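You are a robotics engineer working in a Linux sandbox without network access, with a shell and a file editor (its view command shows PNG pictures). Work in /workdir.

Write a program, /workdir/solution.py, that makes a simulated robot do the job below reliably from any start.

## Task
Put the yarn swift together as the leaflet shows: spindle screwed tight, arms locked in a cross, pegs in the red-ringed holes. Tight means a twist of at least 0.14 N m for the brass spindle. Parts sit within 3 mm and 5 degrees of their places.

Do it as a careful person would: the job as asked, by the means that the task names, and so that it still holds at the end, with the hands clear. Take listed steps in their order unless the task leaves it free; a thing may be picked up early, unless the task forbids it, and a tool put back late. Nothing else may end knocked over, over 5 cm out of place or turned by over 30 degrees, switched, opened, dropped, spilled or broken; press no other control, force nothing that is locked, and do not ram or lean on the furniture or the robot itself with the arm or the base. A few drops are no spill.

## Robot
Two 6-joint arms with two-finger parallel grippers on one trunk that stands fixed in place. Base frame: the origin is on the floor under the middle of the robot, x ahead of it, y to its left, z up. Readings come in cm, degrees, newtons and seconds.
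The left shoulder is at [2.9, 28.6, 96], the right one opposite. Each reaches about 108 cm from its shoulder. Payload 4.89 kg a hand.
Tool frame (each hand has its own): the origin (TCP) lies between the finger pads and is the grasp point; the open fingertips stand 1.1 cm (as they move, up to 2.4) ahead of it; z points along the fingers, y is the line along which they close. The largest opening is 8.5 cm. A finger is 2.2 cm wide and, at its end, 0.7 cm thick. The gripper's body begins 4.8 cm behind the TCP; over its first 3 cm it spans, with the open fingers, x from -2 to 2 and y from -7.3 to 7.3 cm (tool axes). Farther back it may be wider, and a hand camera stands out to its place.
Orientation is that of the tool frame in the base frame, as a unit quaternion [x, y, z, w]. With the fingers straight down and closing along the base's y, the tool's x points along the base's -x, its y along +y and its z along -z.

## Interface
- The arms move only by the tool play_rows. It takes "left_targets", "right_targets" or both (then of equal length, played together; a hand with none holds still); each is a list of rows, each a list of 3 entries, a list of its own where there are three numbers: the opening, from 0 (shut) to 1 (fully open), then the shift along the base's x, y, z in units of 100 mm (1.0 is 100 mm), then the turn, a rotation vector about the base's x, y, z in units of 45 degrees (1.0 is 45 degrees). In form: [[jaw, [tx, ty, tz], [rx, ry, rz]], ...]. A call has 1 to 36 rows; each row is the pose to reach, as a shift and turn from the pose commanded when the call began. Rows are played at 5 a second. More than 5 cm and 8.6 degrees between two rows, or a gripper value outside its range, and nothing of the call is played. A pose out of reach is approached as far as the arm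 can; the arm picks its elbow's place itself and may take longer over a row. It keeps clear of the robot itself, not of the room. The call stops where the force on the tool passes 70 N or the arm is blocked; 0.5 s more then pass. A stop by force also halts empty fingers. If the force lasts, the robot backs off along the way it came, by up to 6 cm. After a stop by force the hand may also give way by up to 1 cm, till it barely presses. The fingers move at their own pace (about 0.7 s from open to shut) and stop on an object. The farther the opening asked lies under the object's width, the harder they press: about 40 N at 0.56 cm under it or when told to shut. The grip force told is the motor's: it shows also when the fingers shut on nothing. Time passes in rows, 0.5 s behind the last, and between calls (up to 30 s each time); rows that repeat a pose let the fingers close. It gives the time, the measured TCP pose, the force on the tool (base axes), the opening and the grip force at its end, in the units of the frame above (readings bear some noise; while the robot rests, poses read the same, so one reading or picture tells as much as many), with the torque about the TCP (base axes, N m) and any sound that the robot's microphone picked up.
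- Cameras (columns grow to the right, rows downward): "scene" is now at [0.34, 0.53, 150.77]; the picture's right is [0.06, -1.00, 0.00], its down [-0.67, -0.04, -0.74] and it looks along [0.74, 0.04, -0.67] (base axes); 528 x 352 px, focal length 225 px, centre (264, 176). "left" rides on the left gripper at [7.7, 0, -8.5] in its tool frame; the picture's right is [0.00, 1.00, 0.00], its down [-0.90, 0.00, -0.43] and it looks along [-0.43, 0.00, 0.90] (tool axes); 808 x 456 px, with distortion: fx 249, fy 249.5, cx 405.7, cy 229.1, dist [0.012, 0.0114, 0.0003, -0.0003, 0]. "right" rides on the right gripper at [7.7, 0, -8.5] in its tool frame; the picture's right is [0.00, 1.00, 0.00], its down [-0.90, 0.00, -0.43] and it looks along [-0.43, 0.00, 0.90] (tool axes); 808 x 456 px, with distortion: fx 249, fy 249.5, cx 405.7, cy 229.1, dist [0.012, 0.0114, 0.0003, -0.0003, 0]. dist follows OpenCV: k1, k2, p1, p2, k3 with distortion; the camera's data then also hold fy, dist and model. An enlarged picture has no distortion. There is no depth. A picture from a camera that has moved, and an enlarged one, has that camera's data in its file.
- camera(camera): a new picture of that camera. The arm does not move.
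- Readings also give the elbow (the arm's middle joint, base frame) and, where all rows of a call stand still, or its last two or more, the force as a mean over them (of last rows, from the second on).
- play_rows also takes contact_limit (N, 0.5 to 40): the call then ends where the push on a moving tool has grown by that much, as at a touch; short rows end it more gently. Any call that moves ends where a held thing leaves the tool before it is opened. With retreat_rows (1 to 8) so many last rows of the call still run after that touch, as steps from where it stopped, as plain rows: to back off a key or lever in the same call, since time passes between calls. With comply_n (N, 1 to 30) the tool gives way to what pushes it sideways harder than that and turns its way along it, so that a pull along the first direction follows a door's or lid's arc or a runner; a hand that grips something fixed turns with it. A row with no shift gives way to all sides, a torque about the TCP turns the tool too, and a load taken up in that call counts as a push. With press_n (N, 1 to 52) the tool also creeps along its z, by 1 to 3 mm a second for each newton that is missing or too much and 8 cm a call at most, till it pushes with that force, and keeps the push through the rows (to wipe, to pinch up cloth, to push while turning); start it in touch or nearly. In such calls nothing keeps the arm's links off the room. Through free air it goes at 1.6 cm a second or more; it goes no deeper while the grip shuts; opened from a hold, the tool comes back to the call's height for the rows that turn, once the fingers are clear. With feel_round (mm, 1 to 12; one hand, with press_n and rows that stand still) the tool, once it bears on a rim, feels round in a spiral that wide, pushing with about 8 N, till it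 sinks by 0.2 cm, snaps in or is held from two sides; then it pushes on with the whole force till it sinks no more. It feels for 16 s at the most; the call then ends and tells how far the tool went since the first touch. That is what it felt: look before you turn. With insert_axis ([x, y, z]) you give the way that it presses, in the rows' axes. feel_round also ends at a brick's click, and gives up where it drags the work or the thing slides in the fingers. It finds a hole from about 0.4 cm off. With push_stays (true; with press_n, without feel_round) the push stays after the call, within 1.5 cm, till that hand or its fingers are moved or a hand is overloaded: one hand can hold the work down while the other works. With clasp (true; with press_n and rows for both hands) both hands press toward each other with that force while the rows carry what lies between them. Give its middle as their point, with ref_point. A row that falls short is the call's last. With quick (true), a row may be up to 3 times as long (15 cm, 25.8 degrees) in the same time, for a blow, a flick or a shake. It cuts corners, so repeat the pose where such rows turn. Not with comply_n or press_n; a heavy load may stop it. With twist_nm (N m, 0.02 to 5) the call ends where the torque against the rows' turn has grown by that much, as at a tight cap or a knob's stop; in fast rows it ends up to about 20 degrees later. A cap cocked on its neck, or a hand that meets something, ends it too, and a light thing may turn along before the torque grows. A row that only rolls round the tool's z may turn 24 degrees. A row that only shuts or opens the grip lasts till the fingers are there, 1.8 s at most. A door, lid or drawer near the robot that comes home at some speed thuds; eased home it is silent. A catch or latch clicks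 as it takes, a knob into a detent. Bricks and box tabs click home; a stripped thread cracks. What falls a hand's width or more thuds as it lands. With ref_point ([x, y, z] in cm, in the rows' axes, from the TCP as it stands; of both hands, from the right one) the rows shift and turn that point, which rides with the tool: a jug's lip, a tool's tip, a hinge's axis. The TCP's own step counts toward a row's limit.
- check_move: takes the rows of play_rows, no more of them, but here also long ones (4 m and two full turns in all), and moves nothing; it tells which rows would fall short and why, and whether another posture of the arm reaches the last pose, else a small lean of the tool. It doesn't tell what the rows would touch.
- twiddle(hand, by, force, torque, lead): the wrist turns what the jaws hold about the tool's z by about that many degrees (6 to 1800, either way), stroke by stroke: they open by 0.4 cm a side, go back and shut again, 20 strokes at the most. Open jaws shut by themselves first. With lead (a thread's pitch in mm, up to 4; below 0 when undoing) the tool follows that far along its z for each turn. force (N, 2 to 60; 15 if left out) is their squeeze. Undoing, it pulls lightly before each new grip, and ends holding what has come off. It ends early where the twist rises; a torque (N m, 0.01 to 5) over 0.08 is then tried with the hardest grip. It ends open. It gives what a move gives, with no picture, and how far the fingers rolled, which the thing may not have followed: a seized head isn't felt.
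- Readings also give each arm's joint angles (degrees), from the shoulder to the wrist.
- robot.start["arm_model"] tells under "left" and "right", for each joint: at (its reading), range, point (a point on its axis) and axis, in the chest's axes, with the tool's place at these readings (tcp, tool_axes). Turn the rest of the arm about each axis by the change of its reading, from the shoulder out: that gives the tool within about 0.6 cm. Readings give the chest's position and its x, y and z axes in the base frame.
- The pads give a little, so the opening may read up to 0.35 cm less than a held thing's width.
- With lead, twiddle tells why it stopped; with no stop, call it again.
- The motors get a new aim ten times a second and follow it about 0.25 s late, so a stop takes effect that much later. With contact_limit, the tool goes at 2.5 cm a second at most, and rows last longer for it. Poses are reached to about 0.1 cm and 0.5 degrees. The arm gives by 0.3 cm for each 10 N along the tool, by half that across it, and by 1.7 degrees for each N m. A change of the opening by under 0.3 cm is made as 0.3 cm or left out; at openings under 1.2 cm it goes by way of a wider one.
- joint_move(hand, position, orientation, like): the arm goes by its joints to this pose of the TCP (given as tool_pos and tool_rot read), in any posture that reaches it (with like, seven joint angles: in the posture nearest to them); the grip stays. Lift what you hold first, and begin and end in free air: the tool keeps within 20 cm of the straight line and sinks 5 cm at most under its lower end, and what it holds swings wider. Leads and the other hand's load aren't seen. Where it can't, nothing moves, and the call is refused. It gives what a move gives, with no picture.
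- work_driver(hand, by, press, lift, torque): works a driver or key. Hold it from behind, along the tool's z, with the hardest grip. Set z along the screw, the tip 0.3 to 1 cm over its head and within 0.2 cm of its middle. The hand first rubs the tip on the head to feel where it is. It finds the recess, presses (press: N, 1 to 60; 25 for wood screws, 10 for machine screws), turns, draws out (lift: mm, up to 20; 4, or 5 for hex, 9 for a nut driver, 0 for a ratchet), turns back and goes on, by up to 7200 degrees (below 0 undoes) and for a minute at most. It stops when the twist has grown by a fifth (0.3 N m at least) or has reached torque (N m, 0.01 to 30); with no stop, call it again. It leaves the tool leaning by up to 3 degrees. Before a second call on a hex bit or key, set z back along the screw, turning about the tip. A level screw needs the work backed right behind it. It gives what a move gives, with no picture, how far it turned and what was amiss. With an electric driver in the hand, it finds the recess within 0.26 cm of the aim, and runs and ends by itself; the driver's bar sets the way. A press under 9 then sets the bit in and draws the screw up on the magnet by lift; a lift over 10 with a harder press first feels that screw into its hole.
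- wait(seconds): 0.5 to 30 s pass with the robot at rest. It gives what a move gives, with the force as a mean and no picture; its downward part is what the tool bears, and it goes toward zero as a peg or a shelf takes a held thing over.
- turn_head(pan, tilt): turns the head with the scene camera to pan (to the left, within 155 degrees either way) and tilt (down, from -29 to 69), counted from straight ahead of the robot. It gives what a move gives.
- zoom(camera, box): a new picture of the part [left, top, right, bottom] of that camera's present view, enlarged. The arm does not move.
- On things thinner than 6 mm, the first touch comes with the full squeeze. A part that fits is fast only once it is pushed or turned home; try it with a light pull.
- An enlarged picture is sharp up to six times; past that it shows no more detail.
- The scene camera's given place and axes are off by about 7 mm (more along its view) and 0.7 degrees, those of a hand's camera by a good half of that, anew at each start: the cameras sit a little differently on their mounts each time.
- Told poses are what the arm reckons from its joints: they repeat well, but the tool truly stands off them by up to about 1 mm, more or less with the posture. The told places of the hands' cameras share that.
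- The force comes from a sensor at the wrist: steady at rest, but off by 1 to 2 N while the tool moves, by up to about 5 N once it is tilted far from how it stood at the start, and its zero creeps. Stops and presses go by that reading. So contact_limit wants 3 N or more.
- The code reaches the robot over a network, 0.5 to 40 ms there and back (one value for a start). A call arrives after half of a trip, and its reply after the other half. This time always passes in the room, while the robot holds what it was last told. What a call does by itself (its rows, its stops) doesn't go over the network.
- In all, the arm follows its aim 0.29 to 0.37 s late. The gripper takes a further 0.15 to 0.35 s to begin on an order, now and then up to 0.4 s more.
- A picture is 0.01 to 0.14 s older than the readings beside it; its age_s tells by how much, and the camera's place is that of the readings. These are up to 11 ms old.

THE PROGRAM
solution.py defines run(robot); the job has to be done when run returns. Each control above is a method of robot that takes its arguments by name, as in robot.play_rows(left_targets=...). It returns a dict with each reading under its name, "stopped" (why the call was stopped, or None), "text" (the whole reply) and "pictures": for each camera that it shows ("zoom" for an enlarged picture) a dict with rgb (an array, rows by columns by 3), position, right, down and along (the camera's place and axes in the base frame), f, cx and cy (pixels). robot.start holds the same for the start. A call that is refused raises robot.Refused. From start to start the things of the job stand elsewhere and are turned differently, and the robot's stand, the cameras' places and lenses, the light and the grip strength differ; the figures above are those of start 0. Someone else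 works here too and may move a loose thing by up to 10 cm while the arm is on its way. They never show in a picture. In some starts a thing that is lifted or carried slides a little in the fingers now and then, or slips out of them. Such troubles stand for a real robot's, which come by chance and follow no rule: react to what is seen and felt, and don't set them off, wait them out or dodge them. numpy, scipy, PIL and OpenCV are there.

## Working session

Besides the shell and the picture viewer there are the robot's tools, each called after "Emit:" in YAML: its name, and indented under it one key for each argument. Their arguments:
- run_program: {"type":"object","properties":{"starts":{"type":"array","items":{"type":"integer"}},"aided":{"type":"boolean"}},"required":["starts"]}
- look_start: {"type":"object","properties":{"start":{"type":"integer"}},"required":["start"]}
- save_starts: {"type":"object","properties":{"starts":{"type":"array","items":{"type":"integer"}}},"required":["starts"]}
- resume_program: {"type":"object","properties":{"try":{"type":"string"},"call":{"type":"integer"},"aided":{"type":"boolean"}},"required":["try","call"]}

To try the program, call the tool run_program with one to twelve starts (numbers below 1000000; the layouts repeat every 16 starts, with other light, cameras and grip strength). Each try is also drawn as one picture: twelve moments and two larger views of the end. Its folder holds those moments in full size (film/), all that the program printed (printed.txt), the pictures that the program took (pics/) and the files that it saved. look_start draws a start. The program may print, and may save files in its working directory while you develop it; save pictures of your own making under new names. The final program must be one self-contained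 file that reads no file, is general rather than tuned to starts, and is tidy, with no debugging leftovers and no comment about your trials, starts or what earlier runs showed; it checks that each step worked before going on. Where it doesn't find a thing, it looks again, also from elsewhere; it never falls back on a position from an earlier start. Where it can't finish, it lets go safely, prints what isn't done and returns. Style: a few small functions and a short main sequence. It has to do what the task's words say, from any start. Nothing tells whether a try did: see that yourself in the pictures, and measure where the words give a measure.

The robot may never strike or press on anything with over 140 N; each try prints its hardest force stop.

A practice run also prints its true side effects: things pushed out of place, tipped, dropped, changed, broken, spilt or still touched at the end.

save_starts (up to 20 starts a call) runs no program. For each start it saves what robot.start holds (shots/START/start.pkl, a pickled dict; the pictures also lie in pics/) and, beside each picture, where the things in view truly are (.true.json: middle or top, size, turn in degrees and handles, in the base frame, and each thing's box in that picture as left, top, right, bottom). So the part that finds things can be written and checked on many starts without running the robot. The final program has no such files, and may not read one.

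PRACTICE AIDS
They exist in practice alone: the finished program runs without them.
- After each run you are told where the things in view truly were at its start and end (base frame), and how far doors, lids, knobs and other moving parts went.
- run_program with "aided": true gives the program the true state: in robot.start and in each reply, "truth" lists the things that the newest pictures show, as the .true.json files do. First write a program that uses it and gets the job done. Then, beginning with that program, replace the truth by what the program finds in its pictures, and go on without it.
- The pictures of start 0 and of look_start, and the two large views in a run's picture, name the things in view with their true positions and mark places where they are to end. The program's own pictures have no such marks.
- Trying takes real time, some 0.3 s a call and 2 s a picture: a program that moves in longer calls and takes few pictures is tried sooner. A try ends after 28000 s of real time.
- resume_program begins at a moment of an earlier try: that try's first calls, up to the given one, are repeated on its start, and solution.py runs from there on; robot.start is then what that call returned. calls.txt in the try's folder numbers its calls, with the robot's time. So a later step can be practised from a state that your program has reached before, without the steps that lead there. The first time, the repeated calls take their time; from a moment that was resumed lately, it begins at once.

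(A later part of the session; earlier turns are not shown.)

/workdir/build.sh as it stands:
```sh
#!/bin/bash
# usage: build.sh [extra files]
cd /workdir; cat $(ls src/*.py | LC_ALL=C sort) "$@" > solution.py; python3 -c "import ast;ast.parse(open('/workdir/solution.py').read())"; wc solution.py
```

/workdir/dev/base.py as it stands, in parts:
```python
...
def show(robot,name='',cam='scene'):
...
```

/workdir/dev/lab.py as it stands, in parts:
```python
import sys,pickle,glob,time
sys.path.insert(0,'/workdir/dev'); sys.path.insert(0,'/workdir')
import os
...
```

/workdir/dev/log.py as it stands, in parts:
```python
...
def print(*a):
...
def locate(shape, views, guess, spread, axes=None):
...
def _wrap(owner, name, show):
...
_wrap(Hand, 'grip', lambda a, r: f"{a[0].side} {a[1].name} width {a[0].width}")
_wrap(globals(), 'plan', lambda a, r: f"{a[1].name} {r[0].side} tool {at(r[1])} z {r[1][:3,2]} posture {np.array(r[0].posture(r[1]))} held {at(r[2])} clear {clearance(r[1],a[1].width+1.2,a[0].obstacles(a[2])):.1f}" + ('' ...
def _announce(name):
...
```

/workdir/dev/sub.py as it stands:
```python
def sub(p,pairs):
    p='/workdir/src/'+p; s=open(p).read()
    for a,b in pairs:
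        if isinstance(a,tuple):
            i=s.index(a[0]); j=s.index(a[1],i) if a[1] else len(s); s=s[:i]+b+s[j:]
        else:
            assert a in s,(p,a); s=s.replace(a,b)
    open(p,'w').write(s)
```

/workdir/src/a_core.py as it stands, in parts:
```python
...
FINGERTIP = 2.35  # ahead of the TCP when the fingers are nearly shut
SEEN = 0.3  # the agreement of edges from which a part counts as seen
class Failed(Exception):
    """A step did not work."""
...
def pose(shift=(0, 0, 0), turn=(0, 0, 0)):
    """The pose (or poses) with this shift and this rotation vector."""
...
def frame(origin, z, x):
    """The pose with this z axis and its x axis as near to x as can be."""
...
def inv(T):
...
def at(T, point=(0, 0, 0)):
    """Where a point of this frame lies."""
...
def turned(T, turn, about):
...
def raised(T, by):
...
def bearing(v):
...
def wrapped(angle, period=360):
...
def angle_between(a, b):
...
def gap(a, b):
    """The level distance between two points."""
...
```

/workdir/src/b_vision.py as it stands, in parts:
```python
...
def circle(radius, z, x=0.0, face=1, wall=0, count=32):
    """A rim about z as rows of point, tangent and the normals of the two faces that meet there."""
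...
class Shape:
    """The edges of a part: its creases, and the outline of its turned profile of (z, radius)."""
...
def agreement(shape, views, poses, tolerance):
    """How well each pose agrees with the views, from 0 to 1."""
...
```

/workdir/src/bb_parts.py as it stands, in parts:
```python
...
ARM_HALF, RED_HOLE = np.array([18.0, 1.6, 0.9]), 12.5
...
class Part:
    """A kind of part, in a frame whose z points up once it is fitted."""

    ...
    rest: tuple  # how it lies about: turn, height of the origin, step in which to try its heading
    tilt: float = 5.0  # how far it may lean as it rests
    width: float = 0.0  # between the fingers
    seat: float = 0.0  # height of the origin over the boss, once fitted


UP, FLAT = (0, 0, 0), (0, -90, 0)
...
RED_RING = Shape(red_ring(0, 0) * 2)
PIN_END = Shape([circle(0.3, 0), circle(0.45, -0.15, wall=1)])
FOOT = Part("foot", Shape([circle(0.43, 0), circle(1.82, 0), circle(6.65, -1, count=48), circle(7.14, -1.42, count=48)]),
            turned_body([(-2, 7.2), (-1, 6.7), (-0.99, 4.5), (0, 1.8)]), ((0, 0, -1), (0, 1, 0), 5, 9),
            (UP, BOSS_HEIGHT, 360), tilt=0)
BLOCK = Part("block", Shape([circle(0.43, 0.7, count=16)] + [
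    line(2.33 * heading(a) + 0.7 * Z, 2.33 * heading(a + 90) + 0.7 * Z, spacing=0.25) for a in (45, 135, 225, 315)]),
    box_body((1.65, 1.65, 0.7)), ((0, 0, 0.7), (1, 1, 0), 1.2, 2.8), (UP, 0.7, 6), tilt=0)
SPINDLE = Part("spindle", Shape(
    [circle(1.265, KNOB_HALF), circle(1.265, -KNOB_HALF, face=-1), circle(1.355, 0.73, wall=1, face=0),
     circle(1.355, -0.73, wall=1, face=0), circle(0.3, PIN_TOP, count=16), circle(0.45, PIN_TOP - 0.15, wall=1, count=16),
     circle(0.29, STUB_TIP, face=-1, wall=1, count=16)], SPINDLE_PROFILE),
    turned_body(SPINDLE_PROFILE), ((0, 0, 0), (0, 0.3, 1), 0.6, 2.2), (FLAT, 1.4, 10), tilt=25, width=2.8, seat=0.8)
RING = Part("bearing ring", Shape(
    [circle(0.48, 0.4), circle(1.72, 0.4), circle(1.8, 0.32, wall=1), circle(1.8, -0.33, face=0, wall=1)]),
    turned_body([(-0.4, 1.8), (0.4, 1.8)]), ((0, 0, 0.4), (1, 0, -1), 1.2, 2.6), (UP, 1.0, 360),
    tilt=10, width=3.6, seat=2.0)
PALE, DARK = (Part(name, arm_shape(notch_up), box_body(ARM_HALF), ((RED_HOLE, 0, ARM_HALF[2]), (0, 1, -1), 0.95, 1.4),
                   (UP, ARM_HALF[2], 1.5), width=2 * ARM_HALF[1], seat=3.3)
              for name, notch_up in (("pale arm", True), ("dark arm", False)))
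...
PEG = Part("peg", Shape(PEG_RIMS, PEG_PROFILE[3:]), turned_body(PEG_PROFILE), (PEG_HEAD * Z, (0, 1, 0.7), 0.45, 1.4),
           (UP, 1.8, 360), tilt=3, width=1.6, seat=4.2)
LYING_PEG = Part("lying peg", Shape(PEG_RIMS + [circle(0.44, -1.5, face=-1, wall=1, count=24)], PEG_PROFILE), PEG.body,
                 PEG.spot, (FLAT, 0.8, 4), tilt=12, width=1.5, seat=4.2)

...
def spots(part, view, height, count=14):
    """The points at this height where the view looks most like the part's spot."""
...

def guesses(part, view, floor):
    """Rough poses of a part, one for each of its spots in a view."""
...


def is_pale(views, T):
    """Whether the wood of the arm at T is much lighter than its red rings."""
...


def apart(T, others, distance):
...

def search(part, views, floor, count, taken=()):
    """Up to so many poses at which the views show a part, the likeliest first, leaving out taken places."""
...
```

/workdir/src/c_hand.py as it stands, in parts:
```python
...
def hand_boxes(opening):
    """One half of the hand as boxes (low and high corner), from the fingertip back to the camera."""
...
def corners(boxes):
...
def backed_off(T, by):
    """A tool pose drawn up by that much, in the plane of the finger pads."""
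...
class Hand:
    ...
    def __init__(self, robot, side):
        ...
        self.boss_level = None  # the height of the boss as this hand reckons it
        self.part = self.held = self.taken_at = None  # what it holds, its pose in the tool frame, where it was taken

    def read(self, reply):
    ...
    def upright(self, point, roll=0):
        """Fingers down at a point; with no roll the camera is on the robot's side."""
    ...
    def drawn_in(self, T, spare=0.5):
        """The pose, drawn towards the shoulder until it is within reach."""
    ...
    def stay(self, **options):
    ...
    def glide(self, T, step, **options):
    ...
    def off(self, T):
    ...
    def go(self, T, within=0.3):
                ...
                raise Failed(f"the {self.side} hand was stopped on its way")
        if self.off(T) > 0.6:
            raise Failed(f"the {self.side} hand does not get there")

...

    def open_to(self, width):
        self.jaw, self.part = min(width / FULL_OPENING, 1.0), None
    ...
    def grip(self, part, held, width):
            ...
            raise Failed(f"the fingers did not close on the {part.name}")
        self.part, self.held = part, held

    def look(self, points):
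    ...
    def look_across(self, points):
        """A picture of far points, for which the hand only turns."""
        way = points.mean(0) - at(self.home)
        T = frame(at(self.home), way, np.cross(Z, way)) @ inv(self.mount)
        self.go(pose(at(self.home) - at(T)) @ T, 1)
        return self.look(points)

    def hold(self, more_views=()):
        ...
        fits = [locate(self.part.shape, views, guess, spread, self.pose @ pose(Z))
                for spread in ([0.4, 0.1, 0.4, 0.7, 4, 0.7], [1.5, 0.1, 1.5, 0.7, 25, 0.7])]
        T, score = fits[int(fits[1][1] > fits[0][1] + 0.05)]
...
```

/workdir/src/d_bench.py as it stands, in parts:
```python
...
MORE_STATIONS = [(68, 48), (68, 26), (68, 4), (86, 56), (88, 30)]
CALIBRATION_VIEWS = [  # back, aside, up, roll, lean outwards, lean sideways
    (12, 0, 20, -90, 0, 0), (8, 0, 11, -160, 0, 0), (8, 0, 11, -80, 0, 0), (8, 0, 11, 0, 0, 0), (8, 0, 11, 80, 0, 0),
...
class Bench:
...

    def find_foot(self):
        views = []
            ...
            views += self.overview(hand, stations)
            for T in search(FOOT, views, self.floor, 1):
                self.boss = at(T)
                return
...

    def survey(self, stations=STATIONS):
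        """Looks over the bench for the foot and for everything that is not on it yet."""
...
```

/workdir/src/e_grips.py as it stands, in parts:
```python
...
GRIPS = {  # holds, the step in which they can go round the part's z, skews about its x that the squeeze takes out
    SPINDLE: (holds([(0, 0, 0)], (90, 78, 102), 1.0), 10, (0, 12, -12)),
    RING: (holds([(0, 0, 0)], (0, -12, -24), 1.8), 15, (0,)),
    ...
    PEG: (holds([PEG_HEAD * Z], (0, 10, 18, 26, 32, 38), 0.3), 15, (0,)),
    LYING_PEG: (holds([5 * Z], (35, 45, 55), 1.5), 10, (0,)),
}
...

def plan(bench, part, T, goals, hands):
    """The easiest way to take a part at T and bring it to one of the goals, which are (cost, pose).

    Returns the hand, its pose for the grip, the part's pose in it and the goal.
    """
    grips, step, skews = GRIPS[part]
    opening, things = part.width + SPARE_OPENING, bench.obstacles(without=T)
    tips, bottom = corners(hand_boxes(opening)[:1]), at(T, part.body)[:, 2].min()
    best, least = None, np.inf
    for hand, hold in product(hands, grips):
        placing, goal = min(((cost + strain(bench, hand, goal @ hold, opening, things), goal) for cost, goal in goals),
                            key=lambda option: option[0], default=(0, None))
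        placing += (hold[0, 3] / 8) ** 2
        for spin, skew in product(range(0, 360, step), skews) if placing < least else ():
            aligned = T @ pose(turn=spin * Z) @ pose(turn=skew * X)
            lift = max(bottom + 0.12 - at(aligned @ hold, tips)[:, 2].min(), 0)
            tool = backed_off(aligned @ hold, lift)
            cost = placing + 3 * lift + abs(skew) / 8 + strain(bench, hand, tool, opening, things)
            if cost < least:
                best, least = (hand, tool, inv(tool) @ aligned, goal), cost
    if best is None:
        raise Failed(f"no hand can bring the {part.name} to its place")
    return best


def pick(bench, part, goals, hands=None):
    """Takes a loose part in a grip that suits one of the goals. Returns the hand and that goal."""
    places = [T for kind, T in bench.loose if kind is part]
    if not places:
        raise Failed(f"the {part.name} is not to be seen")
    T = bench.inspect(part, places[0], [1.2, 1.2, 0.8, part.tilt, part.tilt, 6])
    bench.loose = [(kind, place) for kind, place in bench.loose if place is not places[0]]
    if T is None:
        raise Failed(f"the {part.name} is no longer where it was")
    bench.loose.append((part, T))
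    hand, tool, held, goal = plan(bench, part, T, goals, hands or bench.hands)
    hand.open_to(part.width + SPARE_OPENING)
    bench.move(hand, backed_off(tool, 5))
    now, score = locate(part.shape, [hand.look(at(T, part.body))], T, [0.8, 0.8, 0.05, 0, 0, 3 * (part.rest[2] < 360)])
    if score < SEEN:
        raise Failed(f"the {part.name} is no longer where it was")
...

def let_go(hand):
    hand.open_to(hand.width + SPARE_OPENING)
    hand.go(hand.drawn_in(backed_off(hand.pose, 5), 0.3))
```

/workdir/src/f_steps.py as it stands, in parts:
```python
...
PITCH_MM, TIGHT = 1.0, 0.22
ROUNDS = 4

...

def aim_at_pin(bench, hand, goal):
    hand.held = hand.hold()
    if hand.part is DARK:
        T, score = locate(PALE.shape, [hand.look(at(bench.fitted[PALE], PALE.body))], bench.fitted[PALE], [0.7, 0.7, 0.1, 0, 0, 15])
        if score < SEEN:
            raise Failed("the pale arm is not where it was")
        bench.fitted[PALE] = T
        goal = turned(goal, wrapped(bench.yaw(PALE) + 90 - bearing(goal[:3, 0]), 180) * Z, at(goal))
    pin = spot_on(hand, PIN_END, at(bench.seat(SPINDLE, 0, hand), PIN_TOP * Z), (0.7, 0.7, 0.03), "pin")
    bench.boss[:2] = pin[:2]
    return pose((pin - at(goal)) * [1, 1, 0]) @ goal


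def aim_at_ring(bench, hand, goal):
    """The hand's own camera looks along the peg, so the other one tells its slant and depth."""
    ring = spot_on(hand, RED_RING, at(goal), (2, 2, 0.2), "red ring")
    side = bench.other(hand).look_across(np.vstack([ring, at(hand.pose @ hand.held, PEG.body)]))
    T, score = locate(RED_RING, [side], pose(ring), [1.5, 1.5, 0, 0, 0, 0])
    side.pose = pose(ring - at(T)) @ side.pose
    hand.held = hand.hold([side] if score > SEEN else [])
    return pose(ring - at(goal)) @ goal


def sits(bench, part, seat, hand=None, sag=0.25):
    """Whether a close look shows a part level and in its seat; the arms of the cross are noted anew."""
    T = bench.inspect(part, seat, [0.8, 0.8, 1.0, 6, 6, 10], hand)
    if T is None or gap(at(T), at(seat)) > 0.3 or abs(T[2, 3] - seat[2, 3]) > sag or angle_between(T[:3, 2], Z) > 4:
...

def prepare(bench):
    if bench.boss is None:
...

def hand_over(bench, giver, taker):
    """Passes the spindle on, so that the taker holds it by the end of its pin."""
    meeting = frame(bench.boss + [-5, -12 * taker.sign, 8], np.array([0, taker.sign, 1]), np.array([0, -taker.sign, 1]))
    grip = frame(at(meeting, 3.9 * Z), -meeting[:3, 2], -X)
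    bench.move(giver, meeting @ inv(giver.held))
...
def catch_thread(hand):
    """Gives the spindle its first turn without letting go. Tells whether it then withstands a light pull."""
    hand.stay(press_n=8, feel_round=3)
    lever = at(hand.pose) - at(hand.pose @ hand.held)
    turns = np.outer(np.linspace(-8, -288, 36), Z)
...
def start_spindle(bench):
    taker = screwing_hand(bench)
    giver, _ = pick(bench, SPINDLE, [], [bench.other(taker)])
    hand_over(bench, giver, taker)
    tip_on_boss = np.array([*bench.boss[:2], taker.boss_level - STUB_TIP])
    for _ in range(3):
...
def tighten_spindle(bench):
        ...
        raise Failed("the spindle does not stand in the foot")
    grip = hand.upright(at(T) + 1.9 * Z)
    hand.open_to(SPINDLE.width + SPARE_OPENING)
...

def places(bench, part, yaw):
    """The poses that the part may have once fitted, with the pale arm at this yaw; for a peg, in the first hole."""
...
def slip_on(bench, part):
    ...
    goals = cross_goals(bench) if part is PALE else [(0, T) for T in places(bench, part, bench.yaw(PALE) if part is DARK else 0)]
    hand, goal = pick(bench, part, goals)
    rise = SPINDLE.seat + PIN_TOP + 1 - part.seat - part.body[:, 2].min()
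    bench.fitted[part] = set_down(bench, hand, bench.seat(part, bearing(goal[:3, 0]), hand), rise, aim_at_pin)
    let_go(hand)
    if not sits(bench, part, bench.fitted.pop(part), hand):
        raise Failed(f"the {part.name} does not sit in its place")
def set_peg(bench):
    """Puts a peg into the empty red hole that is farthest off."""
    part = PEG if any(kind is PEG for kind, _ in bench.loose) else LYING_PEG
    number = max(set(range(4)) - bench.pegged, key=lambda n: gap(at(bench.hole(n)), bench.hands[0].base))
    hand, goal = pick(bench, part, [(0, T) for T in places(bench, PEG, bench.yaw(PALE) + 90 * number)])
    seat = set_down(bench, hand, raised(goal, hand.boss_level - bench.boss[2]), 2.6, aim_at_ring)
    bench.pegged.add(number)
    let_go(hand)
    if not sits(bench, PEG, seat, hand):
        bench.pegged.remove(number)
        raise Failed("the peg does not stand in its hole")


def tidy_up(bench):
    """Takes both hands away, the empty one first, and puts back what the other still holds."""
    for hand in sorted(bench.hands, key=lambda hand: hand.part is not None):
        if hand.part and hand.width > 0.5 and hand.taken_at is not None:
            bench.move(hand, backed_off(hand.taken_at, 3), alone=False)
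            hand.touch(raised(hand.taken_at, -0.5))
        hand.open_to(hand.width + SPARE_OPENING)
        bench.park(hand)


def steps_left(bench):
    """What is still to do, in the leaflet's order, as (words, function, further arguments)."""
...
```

```bash
cd /workdir && grep -h "aim_at_ring RED" runs/019_*/log.txt | awk '{print $6, $0}' | sed 's/ *#[0-9]* t[0-9.]* aim_at_ring RED_RING score [0-9.]*//; s/turned.*//' | sort -n | cut -c1-80 | head -40
cat > /tmp/e1.py <<'EOF'
import sys; sys.path.insert(0,'/workdir/dev')
from sub import sub
sub('bb_parts.py',[
("PIN_END = Shape([circle(0.3, 0), circle(0.45, -0.15, wall=1)])\n",""),
('LYING_PEG = Part("lying peg", ','LYING_PEG = Part("peg", '),
(("def guesses(","def is_pale("),'''def guesses(part, view, floor, slants):
    """Rough poses of a part, one for each of its spots in a view."""
    turn, height, step = part.rest
    turns = pose(turn=np.outer(np.arange(0, 360, step), Z))[:, None] @ pose(turn=np.outer(slants, Y))
    turns = turns.reshape(-1, 4, 4) @ pose(turn=turn) @ pose(-np.array(part.spot[0]))
    for spot in spots(part, view, floor + height + at(pose(turn=turn), part.spot[0])[2]):
        poses = pose(spot) @ turns
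        yield poses[agreement(part.shape, [view], poses, 0.25).argmax()]


'''),
(("def search(",None),'''def search(part, views, floors, count, taken=(), slants=(0,)):
    """Up to so many poses at which the views show a part resting at one of some heights, leaving out taken places."""
    fits, found = [], []
    for floor in floors:
        poses = [T for view in views for T in guesses(part, view, floor, slants) if apart(T, taken, 3)]
        if part in (PALE, DARK):
            poses = [T for T in poses if is_pale(views, T) == (part is PALE)]
        near = []
        for guess in sorted(poses, key=lambda T: -agreement(part.shape, views, T[None], 0.25)[0]):
            if len(near) < count + 3 and apart(guess, [T for T, _ in near], 1.5):
                near.append(locate(part.shape, views, guess, [0.8, 0.8, 0.8, part.tilt, part.tilt, 5]))
        fits += near
    for T, score in sorted(fits, key=lambda fit: -fit[1]):
        if score > SEEN and apart(T, [*taken, *found], 2.5):
            found.append(T)
    return found[:count]
'''),
("    tilt: float = 5.0  # how far it may lean as it rests\n","    tilt: float = 5.0  # how far it may lean as it rests\n    slants: tuple = (0,)  # how it may slope where it has fallen\n"),
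("(FLAT, 1.4, 10), tilt=25, width=2.8, seat=0.8)","(FLAT, 1.4, 10),\n    tilt=25, slants=(-20, 10, 40), width=2.8, seat=0.8)"),
("(UP, ARM_HALF[2], 1.5), width=","(UP, ARM_HALF[2], 1.5), slants=(-18, -12, -6, 0, 6, 12, 18), width="),
("(FLAT, 0.8, 4), tilt=12, width","(FLAT, 0.8, 4), tilt=12, slants=(-15, 0, 15, 30), width"),
])
sub('c_hand.py',[
("self.part = self.held = self.taken_at = None  # what it holds, its pose in the tool frame, where it was taken",
 "self.part = self.held = self.origin = None  # what it holds, its pose in the tool frame, its pose if put down"),
("        if self.off(T) > 0.6:\n","        if self.off(T) > max(within, 0.6):\n"),
("    def open_to(",'''    def lower(self, T):
        """Brings a part down, giving way sideways where a bevel guides it. Tells whether it got there."""
        self.touch(T)
        for _ in range(3):
            if self.pose[2, 3] > T[2, 3] + 0.3:
                self.glide(raised(self.pose, T[2, 3] - self.pose[2, 3]), 0.15, contact_limit=4, comply_n=1.5)
        return self.pose[2, 3] <= T[2, 3] + 0.3

    def open_to('''),
("        self.part, self.held = part, held\n","        self.part, self.held, self.origin = part, held, self.pose @ held\n"),
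('''        way = points.mean(0) - at(self.home)
        T = frame(at(self.home), way, np.cross(Z, way)) @ inv(self.mount)
        self.go(pose(at(self.home) - at(T)) @ T, 1)
''','''        place = at(self.home) + 8 * Z
        way = points.mean(0) - place
        T = frame(place, way, np.cross(Z, way)) @ inv(self.mount)
        self.go(pose(place - at(T)) @ T, 1)
'''),
("[1.5, 0.1, 1.5, 0.7, 25, 0.7]","[2, 0.1, 2.5, 0.7, 25, 0.7]"),
])
sub('d_bench.py',[
("CALIBRATION_VIEWS = [","LOOSE_KINDS = (SPINDLE, RING, PALE, DARK, PEG, LYING_PEG)\nLEDGES = np.arange(-1, 8, 1.2)  # heights over the mat at which a fallen part may rest\nCALIBRATION_VIEWS = ["),
("search(FOOT, views, self.floor, 1):\n                self.boss = at(T)","search(FOOT, views, [self.floor], 1):\n                self.boss = at(T)"),
("    def find_foot(",'''    def sits(self, part, seat, slack, hand=None):
        """Whether a close look shows a part upright and down in its seat. Foot and cross are noted anew."""
        T = self.inspect(part, seat, [0.8, 0.8, 1.0, 6, 6, 10], hand)
        if T is None or abs(T[2, 3] - seat[2, 3]) > slack or angle_between(T[:3, 2], Z) > 7:
            return False
        if part is not PEG:
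            self.fitted[part], self.boss[:2] = T, at(T)[:2]
        return True

    def find_foot('''),
(("    def survey(",None),'''    def follow_foot(self, views):
        """Notes where the foot stands now, and how the cross is turned."""
        for T in search(FOOT, views, [self.floor], 1):
            self.boss[:2] = at(T)[:2]
        for part in self.fitted:
            self.fitted[part] = self.seat(part, self.yaw(part))
        if PALE in self.fitted:
            T, _ = locate(PALE.shape, views, self.fitted[PALE], [1, 1, 0.3, 0, 0, 90])
            yaw = self.yaw(PALE) + wrapped(bearing(T[:3, 0]) + 90 * (not is_pale(views, T)) - self.yaw(PALE), 180)
            for part in {PALE, DARK} & set(self.fitted):
                self.fitted[part] = self.seat(part, yaw + 90 * (part is DARK))

    def missing(self, part):
        """How many of a kind are neither fitted nor known to lie about."""
        known = [*self.fitted, *[PEG] * len(self.pegged), *(kind for kind, _ in self.loose)]
        return (4 if part.name == PEG.name else 1) - sum(kind.name == part.name for kind in known)

    def gather(self, views, kinds, fallen=False):
        """Notes the missing parts that the views show."""
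        for part in filter(self.missing, kinds):
            taken = [self.hole(number) for number in self.pegged] + [T for kind, T in self.loose if kind is part]
            floors, slants = (self.floor + LEDGES, part.slants) if fallen else ([self.floor], (0,))
            for T in search(part, views, floors, self.missing(part), taken + [pose(self.boss)] * (part is BLOCK), slants):
                self.loose.insert(0 if fallen else len(self.loose), (part, T))
                if part is PEG and not fallen:
                    self.solid.append(at(pose(at(T) - 0.7 * Z), BLOCK.body))

    def survey(self):
        """Looks over the bench for the foot and for all that is not on it; if need be again, from elsewhere."""
        views = [view for hand in self.hands for view in self.overview(hand, STATIONS)]
        self.follow_foot(views)
        self.pegged = {number for number in self.pegged if self.sits(PEG, self.hole(number), 1.1)}
        self.loose = []
        self.gather(views, (BLOCK, *LOOSE_KINDS))
        if any(map(self.missing, LOOSE_KINDS)):
            views += [view for hand in self.hands for view in self.overview(hand, MORE_STATIONS)]
            self.gather(views, LOOSE_KINDS)
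            self.gather(views, LOOSE_KINDS, fallen=True)
'''),
])
sub('e_grips.py',[
("(90, 78, 102), 1.0), 10, (0, 12, -12)),","(90, 78, 102), 1.0), 10, (0,)),"),
("(35, 45, 55), 1.5)","(35, 45, 55, 90), 1.5)"),
(("def plan(","def let_go("),'''def plan(bench, part, T, goals, hands):
    """The easiest way to take a part at T and bring it to one of the goals, which are (cost, pose).

    Returns the hand, its pose for the grip, the part's pose in it and the goal; or None.
    """
    grips, step, skews = GRIPS[part]
    opening, things = part.width + SPARE_OPENING, bench.obstacles(without=T)
    tips, bottom = corners(hand_boxes(opening)[:1]), at(T, part.body)[:, 2].min()
    best, least = None, np.inf
    for hand, hold in product(hands, grips):
        placing, goal = min(((cost + strain(bench, hand, goal @ hold, opening, things), goal) for cost, goal in goals),
                            key=lambda option: option[0])
        placing += (hold[0, 3] / 8) ** 2
        for spin, skew in product(range(0, 360, step), skews) if placing < least else ():
            aligned = T @ pose(turn=spin * Z) @ pose(turn=skew * X)
            lift = max(bottom + 0.12 - at(aligned @ hold, tips)[:, 2].min(), 0)
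            tool = backed_off(aligned @ hold, lift)
            cost = placing + 3 * lift + abs(skew) / 8 + strain(bench, hand, tool, opening, things)
            if cost < least:
                best, least = (hand, tool, inv(tool) @ aligned, goal), cost
    return best


def free_places(bench, part, T):
    """Goals on the mat before the foot and crosswise to the arms' reach, priced by how near other things lie."""
    things, (turn, height, _) = bench.obstacles(without=T), part.rest
    goals = [pose([bench.boss[0] + x, bench.boss[1] + y, bench.floor + height], yaw * Z) @ pose(turn=turn)
             for x, y, yaw in product((-13, -10), range(-16, 17, 4), (70, -70))]
    return [(10 / (cdist(at(goal, part.body)[:, :2], things[:, :2]).min() + 0.1), goal) for goal in goals]


def take(bench, part, T, hand, tool, held):
    """Grips the part at T after a last look, lifts it and makes sure that it came along."""
    hand.open_to(part.width + SPARE_OPENING)
    bench.move(hand, backed_off(tool, 5))
    now, score = locate(part.shape, [hand.look(at(T, part.body))], T, [0.8, 0.8, 0.05, 0, 0, 3 * (part.rest[2] < 360)])
    if score < SEEN:
        raise Failed(f"the {part.name} is no longer where it was")
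    tool = now @ inv(T) @ tool
    hand.go(backed_off(tool, 3), 0.05)
    if hand.touch(tool, 5) > 0.4:
        bench.solid.append(at(hand.pose, corners(hand_boxes(hand.width)[:1])))
        raise Failed(f"something is in the way of the fingers at the {part.name}")
    hand.grip(LYING_PEG if part is PEG else part, held, part.width)
    bench.loose.pop()
    hand.go(raised(hand.pose, 2.5))
    if np.linalg.norm(at(inv(hand.hold()) - inv(held))) > 0.8:
        hand.touch(tool)
        let_go(hand)
        raise Failed(f"the {part.name} slid in the fingers")


def pick(bench, name, goals, hands):
    """Takes a loose part in a grip that suits one of the goals. Returns the hand and that goal."""
    index = next((i for i, (part, _) in enumerate(bench.loose) if part.name == name), None)
    if index is None:
        raise Failed(f"the {name} is not to be seen")
    part, guess = bench.loose[index]
    T = bench.inspect(part, guess, [1.2, 1.2, 0.8, part.tilt, part.tilt, 6])
    if T is None:
        raise Failed(f"the {name} is no longer where it was")
    bench.loose = bench.loose[:index] + bench.loose[index + 1:] + [(part, T)]
    direct = plan(bench, part, T, goals, hands)
    way = direct or plan(bench, part, T, free_places(bench, part, T), bench.hands)
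    if not way:
        raise Failed(f"no hand can take the {name}")
    hand, tool, held, goal = way
    take(bench, part, T, hand, tool, held)
    if not direct:
        hand.origin = goal
        raise Failed(f"the {name} has to be laid down for another grip")
    return hand, goal


def set_down(bench, hand, goal, rise, aim):
    """Lowers the held part to its goal from that far above, trying beside it where it sticks. Returns the goal.

    aim(bench, hand, goal) measures the goal and the hold anew, with the part held aside.
    """
    things = bench.obstacles()
    for offset in TRIAL_OFFSETS:
        above = raised(goal, rise) @ inv(hand.held)
        sides = [above @ pose(side * Y) for side in (4.5, -4.5)]
        bench.move(hand, hand.drawn_in(min(sides, key=lambda T: strain(bench, hand, T, hand.width, things))))
        goal = aim(bench, hand, goal)
        tool = goal @ pose(offset) @ inv(hand.held)
        hand.go(raised(tool, rise), 0.02)
        if hand.lower(raised(tool, -0.1)) and np.linalg.norm(at(hand.pose @ hand.hold()) - at(goal)) < 0.6:
            return goal
        hand.go(raised(hand.pose, tool[2, 3] + rise - hand.pose[2, 3]))
    raise Failed(f"the {hand.part.name} does not go down into its place")


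'''),
("    hand.go(hand.drawn_in(backed_off(hand.pose, 5), 0.3))\n",'''    hand.go(hand.drawn_in(backed_off(hand.pose, 5), 0.3))


def put_back(bench, hand):
    """Lowers what the hand holds until it bears, if possible where it belongs, and lets go."""
    with suppress(Failed):
        hand.held = hand.hold()
    with suppress(Failed):
        bench.move(hand, hand.drawn_in(raised(hand.origin, 3) @ inv(hand.held)), alone=False)
    hand.lower(raised(hand.pose, bench.floor - 1.5 - at(hand.pose @ hand.held, hand.part.body)[:, 2].min()))
    let_go(hand)
'''),
])
sub('f_steps.py',[
(("def aim_at_pin(","def prepare("),'''def aim_at_pin(bench, hand, goal):
    """Centres on the part that was fitted last; the dark arm is also turned across it."""
    hand.held = hand.hold()
    below = list(bench.fitted)[-1]
    guess = bench.seat(below, bench.yaw(below), hand)
    spread = [0.8, 0.8, 0.05, 0, 0, 15 * (below is PALE)]
    T, score = locate(below.shape, [hand.look(at(guess, below.body))], guess, spread)
    if score < SEEN:
        raise Failed(f"the {below.name} is not where it was")
    bench.fitted[below], bench.boss[:2] = T, at(T)[:2]
    yaw = bearing(goal[:3, 0])
    return bench.seat(hand.part, yaw + (below is PALE) * wrapped(bench.yaw(below) + 90 - yaw, 180), hand)


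def aim_at_ring(bench, hand, goal):
    """The hand's own camera looks along the peg, so the other one tells its slant and depth."""
    ring = spot_on(hand, RED_RING, at(goal), (2, 2, 0.2), "red ring")
    side = bench.other(hand).look_across(np.vstack([ring, at(hand.pose @ hand.held, PEG.body)]))
    T, score = locate(RED_RING, [side], pose(ring), [0.35, 0.35, 0, 0, 0, 0], pose(ring - at(side.pose)) @ side.pose)
    if score > SEEN:
        side.pose = pose(ring - at(T)) @ side.pose
    hand.held = hand.hold([side])
    return pose(ring - at(goal)) @ goal


'''),
('''def hand_over(bench, giver, taker):
    """Passes the spindle on, so that the taker holds it by the end of its pin."""
    meeting = frame(bench.boss + [-5, -12 * taker.sign, 8], np.array([0, taker.sign, 1]), np.array([0, -taker.sign, 1]))
''','''def hand_over(bench, giver, taker, meeting):
    """Passes the spindle on, so that the taker holds it by the end of its pin."""
'''),
("    hand.stay(press_n=8, feel_round=3)\n",""),
('''    giver, _ = pick(bench, SPINDLE, [], [bench.other(taker)])
    hand_over(bench, giver, taker)
''','''    slant = taker.sign * Y
    meeting = frame(bench.boss - 5 * X - 12 * slant + 8 * Z, Z + slant, Z - slant)
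    giver, _ = pick(bench, SPINDLE.name, [(0, meeting)], [bench.other(taker)])
    hand_over(bench, giver, taker, meeting)
'''),
(("    grip = hand.upright(at(T) + 1.9 * Z)","def places("),'''    bench.boss[:2] = at(T)[:2]
    grip = hand.upright(at(T) + 1.9 * Z)
    hand.open_to(SPINDLE.width + SPARE_OPENING)
    bench.move(hand, raised(grip, 5.5))
    if hand.touch(grip) > 0.3:
        raise Failed("something is in the way of the fingers at the knob")
    for _ in range(5):
        room = hand.pose[2, 3] - FINGERTIP - hand.boss_level - 0.15
        turn = float(np.clip(3600 * room / PITCH_MM, 180, 1800))
        stop = hand.read(bench.robot.twiddle(hand=hand.side, by=turn, force=20, torque=TIGHT, lead=PITCH_MM))["stopped"]
        if stop or turn < 1800:
            break
    let_go(hand)
    if "torque asked" not in (stop or "") or not bench.sits(SPINDLE, bench.seat(SPINDLE, 0, hand), 0.2, hand):
        raise Failed("the spindle is not tight on the boss")
    bench.tight = True


'''),
("pick(bench, part, goals)\n","pick(bench, part.name, goals, bench.hands)\n"),
("if not sits(bench, part, bench.fitted.pop(part), hand):","if not bench.sits(part, bench.fitted.pop(part), 0.4, hand):"),
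(("    part = PEG if any(","def steps_left("),'''    number = max(set(range(4)) - bench.pegged, key=lambda n: gap(at(bench.hole(n)), bench.hands[0].base))
    goals = [(0, T) for T in places(bench, PEG, bench.yaw(PALE) + 90 * number)]
    hand, goal = pick(bench, PEG.name, goals, bench.hands)
    seat = set_down(bench, hand, raised(goal, hand.boss_level - bench.boss[2]), 2.6, aim_at_ring)
    bench.pegged.add(number)
    let_go(hand)
    if not bench.sits(PEG, seat, 1.1, hand):
        bench.pegged.remove(number)
        raise Failed("the peg does not stand in its hole")


def tidy_up(bench):
    """Takes both hands away, the empty one first, and puts back what the other still holds."""
    for hand in sorted(bench.hands, key=lambda hand: hand.part is not None):
        if hand.part and hand.width > 0.5:
            put_back(bench, hand)
        hand.open_to(hand.width + SPARE_OPENING)
        bench.park(hand)


'''),
("ROUNDS = 4","ROUNDS = 6"),
])
EOF
python3 /tmp/e1.py && cat dev/plan1.py && cat dev/lab.py | head -30
```

```text
0.08 at [95.    1.57 82.34] moved [1.29 1.38 0.  ] 
0.09 at [94.96  1.57 82.34] moved [1.24 1.36 0.  ] 
0.09 at [95.06  1.47 82.33] moved [1.28 1.29 0.  ] 
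0.10 at [67.9   9.49 82.34] moved [-1.31 -1.23  0.  ] 
0.10 at [95.07  1.36 82.34] moved [1.34 1.32 0.  ] 
0.11 at [78.11  9.11 82.41] moved [-1.47 -1.28  0.  ] 
0.20 at [68.3   5.14 82.34] moved [-1.5   1.39  0.  ] 
0.20 at [95.16 -0.77 82.35] moved [ 1.39 -0.67  0.  ] 
0.22 at [95.08 -0.59 82.36] moved [ 1.36 -0.69  0.  ] 
0.24 at [68.31  5.34 82.33] moved [-1.51  1.59  0.  ] 
0.24 at [93.58 12.43 82.36] moved [0.28 0.21 0.  ] 
0.27 at [79.7  21.24 82.31] moved [0.61 0.92 0.  ] 
0.28 at [77.54 20.61 82.39] moved [0.25 0.84 0.  ] 
0.30 at [87.24 -2.23 82.29] moved [1.51 1.5  0.  ] 
0.39 at [77.66 15.48 82.32] moved [0.43 0.71 0.  ] 
0.43 at [93.62 15.27 82.35] moved [-0.17  0.05  0.  ] 
0.44 at [86.25 -9.14 82.18] moved [ 0.44 -0.44  0.  ] 
0.49 at [93.71  7.99 82.32] moved [0.39 0.66 0.  ] 
0.51 at [79.14 25.39 82.37] moved [-0.07  0.03  0.  ] 
0.57 at [93.21 11.85 82.25] moved [-0.02 -0.44  0.  ] 
0.66 at [79.35 10.01 82.47] moved [-0.21 -0.4   0.  ] 
0.68 at [83.69  0.75 82.35] moved [-0.1   0.04  0.  ] 
0.69 at [69.34  5.64 82.24] moved [0.19 0.   0.  ] 
0.70 at [83.67 -4.61 82.32] moved [-0.04 -0.38  0.  ] 
0.70 at [83.72 -4.56 82.29] moved [ 0.02 -0.33  0.  ] 
0.71 at [85.63 -4.06 82.38] moved [-0.17 -0.32  0.  ] 
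0.73 at [69.98 -0.74 82.28] moved [0.13 0.55 0.  ] 
0.74 at [ 83.22 -14.48  82.43] moved [-0.19 -0.18  0.  ] 
0.75 at [68.99 -3.94 82.4 ] moved [-0.12 -0.12  0.  ] 
from lab import *
from lay import L
class R:
    def __init__(s,n): s.start=pickle.load(open(f'/workdir/shots/{n}/start.pkl','rb'))
for n in range(16):
    b=Bench(R(n)); T=L[n]; b.floor=75.1
    b.boss=np.array(tr(T,'bearing')[0]['centre'])+[4,31.5,1.8]
    for h in b.hands: h.boss_level=78.1
    arms={p:pose(tr(T,nm)[0]['centre'],tr(T,nm)[0]['yaw']*Z) for p,nm in ((PALE,'pale'),(DARK,'dark'))}
    pegs=[pose(b.boss+[-5,20.6+4.8*k,-1.2]) for k in range(4)]
    b.loose=list(arms.items())+[(PEG,P) for P in pegs]; b.solid=[at(pose(at(P)-0.7*Z),BLOCK.body) for P in pegs]+[at(pose(b.boss+[-4,-23,-2.3]),BLOCK.body)]
    b.fitted={SPINDLE:b.seat(SPINDLE),RING:b.seat(RING)}
    t=time.time(); G=cross_goals(b); out=f"{n} {b.boss[:2]} {time.time()-t:.1f}s"
    try:
        for p in (PALE,DARK):
            h,tool,held,goal=plan(b,p,arms[p],G if p is PALE else [(0,x) for x in places(b,DARK,b.yaw(PALE))],b.hands)
            out+=f" | {h.side[0]} x{held[0,3]:.1f} yaw {bearing(goal[:3,0]):.0f} sp {h.posture(tool)[0]:.1f}/{h.posture(goal@inv(held))[0]:.1f} roll {h.posture(goal@inv(held))[1]:.0f} cl {clearance(tool,4.4,b.obstacles(arms[p])):.1f}"
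            b.loose=[x for x in b.loose if x[0] is not p]; b.fitted[p]=goal
        for k in range(4):
            number=max(set(range(4))-b.pegged,key=lambda n: gap(at(b.hole(n)),b.hands[0].base))
            h,tool,held,goal=plan(b,PEG,pegs[k],[(0,x) for x in places(b,PEG,b.yaw(PALE)+90*number)],b.hands)
            out+=f" {h.side[0]}{angle_between(held[:3,2],-Z):.0f}({h.posture(goal@inv(held))[0]:.0f})"
            b.loose=[x for x in b.loose if x[1] is not pegs[k]]; b.pegged.add(number)
    except Failed as e: out+=' FAIL '+str(e)
    print(out)
import sys,pickle,glob,time
sys.path.insert(0,'/workdir/dev'); sys.path.insert(0,'/workdir')
import os
_src=''.join(open(f).read() for f in sorted(glob.glob('/workdir/src/*.py')))
exec(compile(_src,'sol','exec'))
np.set_printoptions(precision=3,suppress=True,linewidth=170)
def tr(T,name):
    T=T['things'] if isinstance(T,dict) else T
    return [t for t in T if name in t['name']]
def rgb_of(view):
    c=view.colour; l,a,b=c[...,0],c[...,1]/1.5,c[...,2]/1.2
    g=l-(a-b)/3
    return np.uint8(np.clip(np.exp(np.dstack([g-b,g,g+a]))-25,0,255))
def draw(view,items,img=None,text=''):
    img=rgb_of(view) if img is None else img
    for shape,T in items:
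        pts,px,nr,sh=(a[0] for a in view.trace(shape,T[None]))
        sh=sh&~shape.hidden(pts,at(inv(T),at(view.pose)))
        for p,n in zip(px[sh],nr[sh]):
            t=np.array([n[1],-n[0]])*2
            cv2.line(img,tuple(np.int32((p-t)*16)),tuple(np.int32((p+t)*16)),(255,0,255),1,cv2.LINE_AA,4)
    cv2.putText(img,text,(5,22),0,0.7,(0,255,255),2)
    return img
def sheet(ims,out,cols=3,scale=0.66):
    ims=[cv2.resize(i,(int(808*scale),int(455*scale)),interpolation=cv2.INTER_AREA) for i in ims]
    while len(ims)%cols: ims.append(ims[0]*0)
    cv2.imwrite(out,np.vstack([np.hstack(ims[i:i+cols]) for i in range(0,len(ims),cols)]))
```

```bash
cd /workdir && cat > /tmp/e2.py <<'EOF'
import sys; sys.path.insert(0,'/workdir/dev')
from sub import sub
sub('e_grips.py',[("""    if np.linalg.norm(at(inv(hand.hold()) - inv(held))) > 0.8:
""","""    hand.held = hand.hold()
    if np.linalg.norm(at(inv(hand.held)) - at(inv(held))) > 0.8:
""")])
sub('f_steps.py',[("[0.35, 0.35, 0, 0, 0, 0]","[0.4, 0.4, 0, 0, 0, 0]")])
s=open('/workdir/dev/log.py').read()
s=s.replace("_wrap(globals(), 'plan', lambda a, r: f\"","_wrap(Hand, 'lower', lambda a, r: f\"{a[0].side} {r} rest {a[0].pose[2,3]-a[1][2,3]:.2f}\")\n_wrap(globals(), 'plan', lambda a, r: 'none' if r is None else f\"")
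open('/workdir/dev/log.py','w').write(s)
EOF
python3 /tmp/e2.py && ./build.sh dev/log.py && python3 -c "import ast;ast.parse(open('solution.py').read())" && python3 -m pyflakes solution.py 2>&1 | head; cat > dev/ev.py <<'EOF'
import sys,re,glob
for d in sorted(glob.glob('/workdir/runs/%s_*'%sys.argv[1]),key=lambda d:int(d.split('start')[-1])):
    out=d.split('start')[-1]+':'
    for l in open(d+'/log.txt'):
        if l.startswith('=='):
            w=l.split(); out+=' |'+{'prepare':'P','start_spindle':'S','tighten_spindle':'T','slip_on':w[-2][2:3] if len(w)>6 else '?','set_peg':'g','tidy_up':'u'}[w[4]]
        elif ' lower (' in l: out+=' '+l.split()[-1]+('' if 'True' in l else '!')+(f'({first})' if float(first)>0.3 else '')
        elif ' touch (' in l: first=l.split()[5]
        elif not l.startswith(' ') or 'out of reach' in l or ('STOP' in l and not any(k in l for k in ('as much as was asked','it sank','torque asked'))):
            out+=' ['+re.sub(r'F \[.*\]:','',l.strip()).replace('Looking again, since ','')[:150]+']'
    print(out)
EOF
```

```text
 1198  7584 58899 solution.py
python3.13: No module named pyflakes
```

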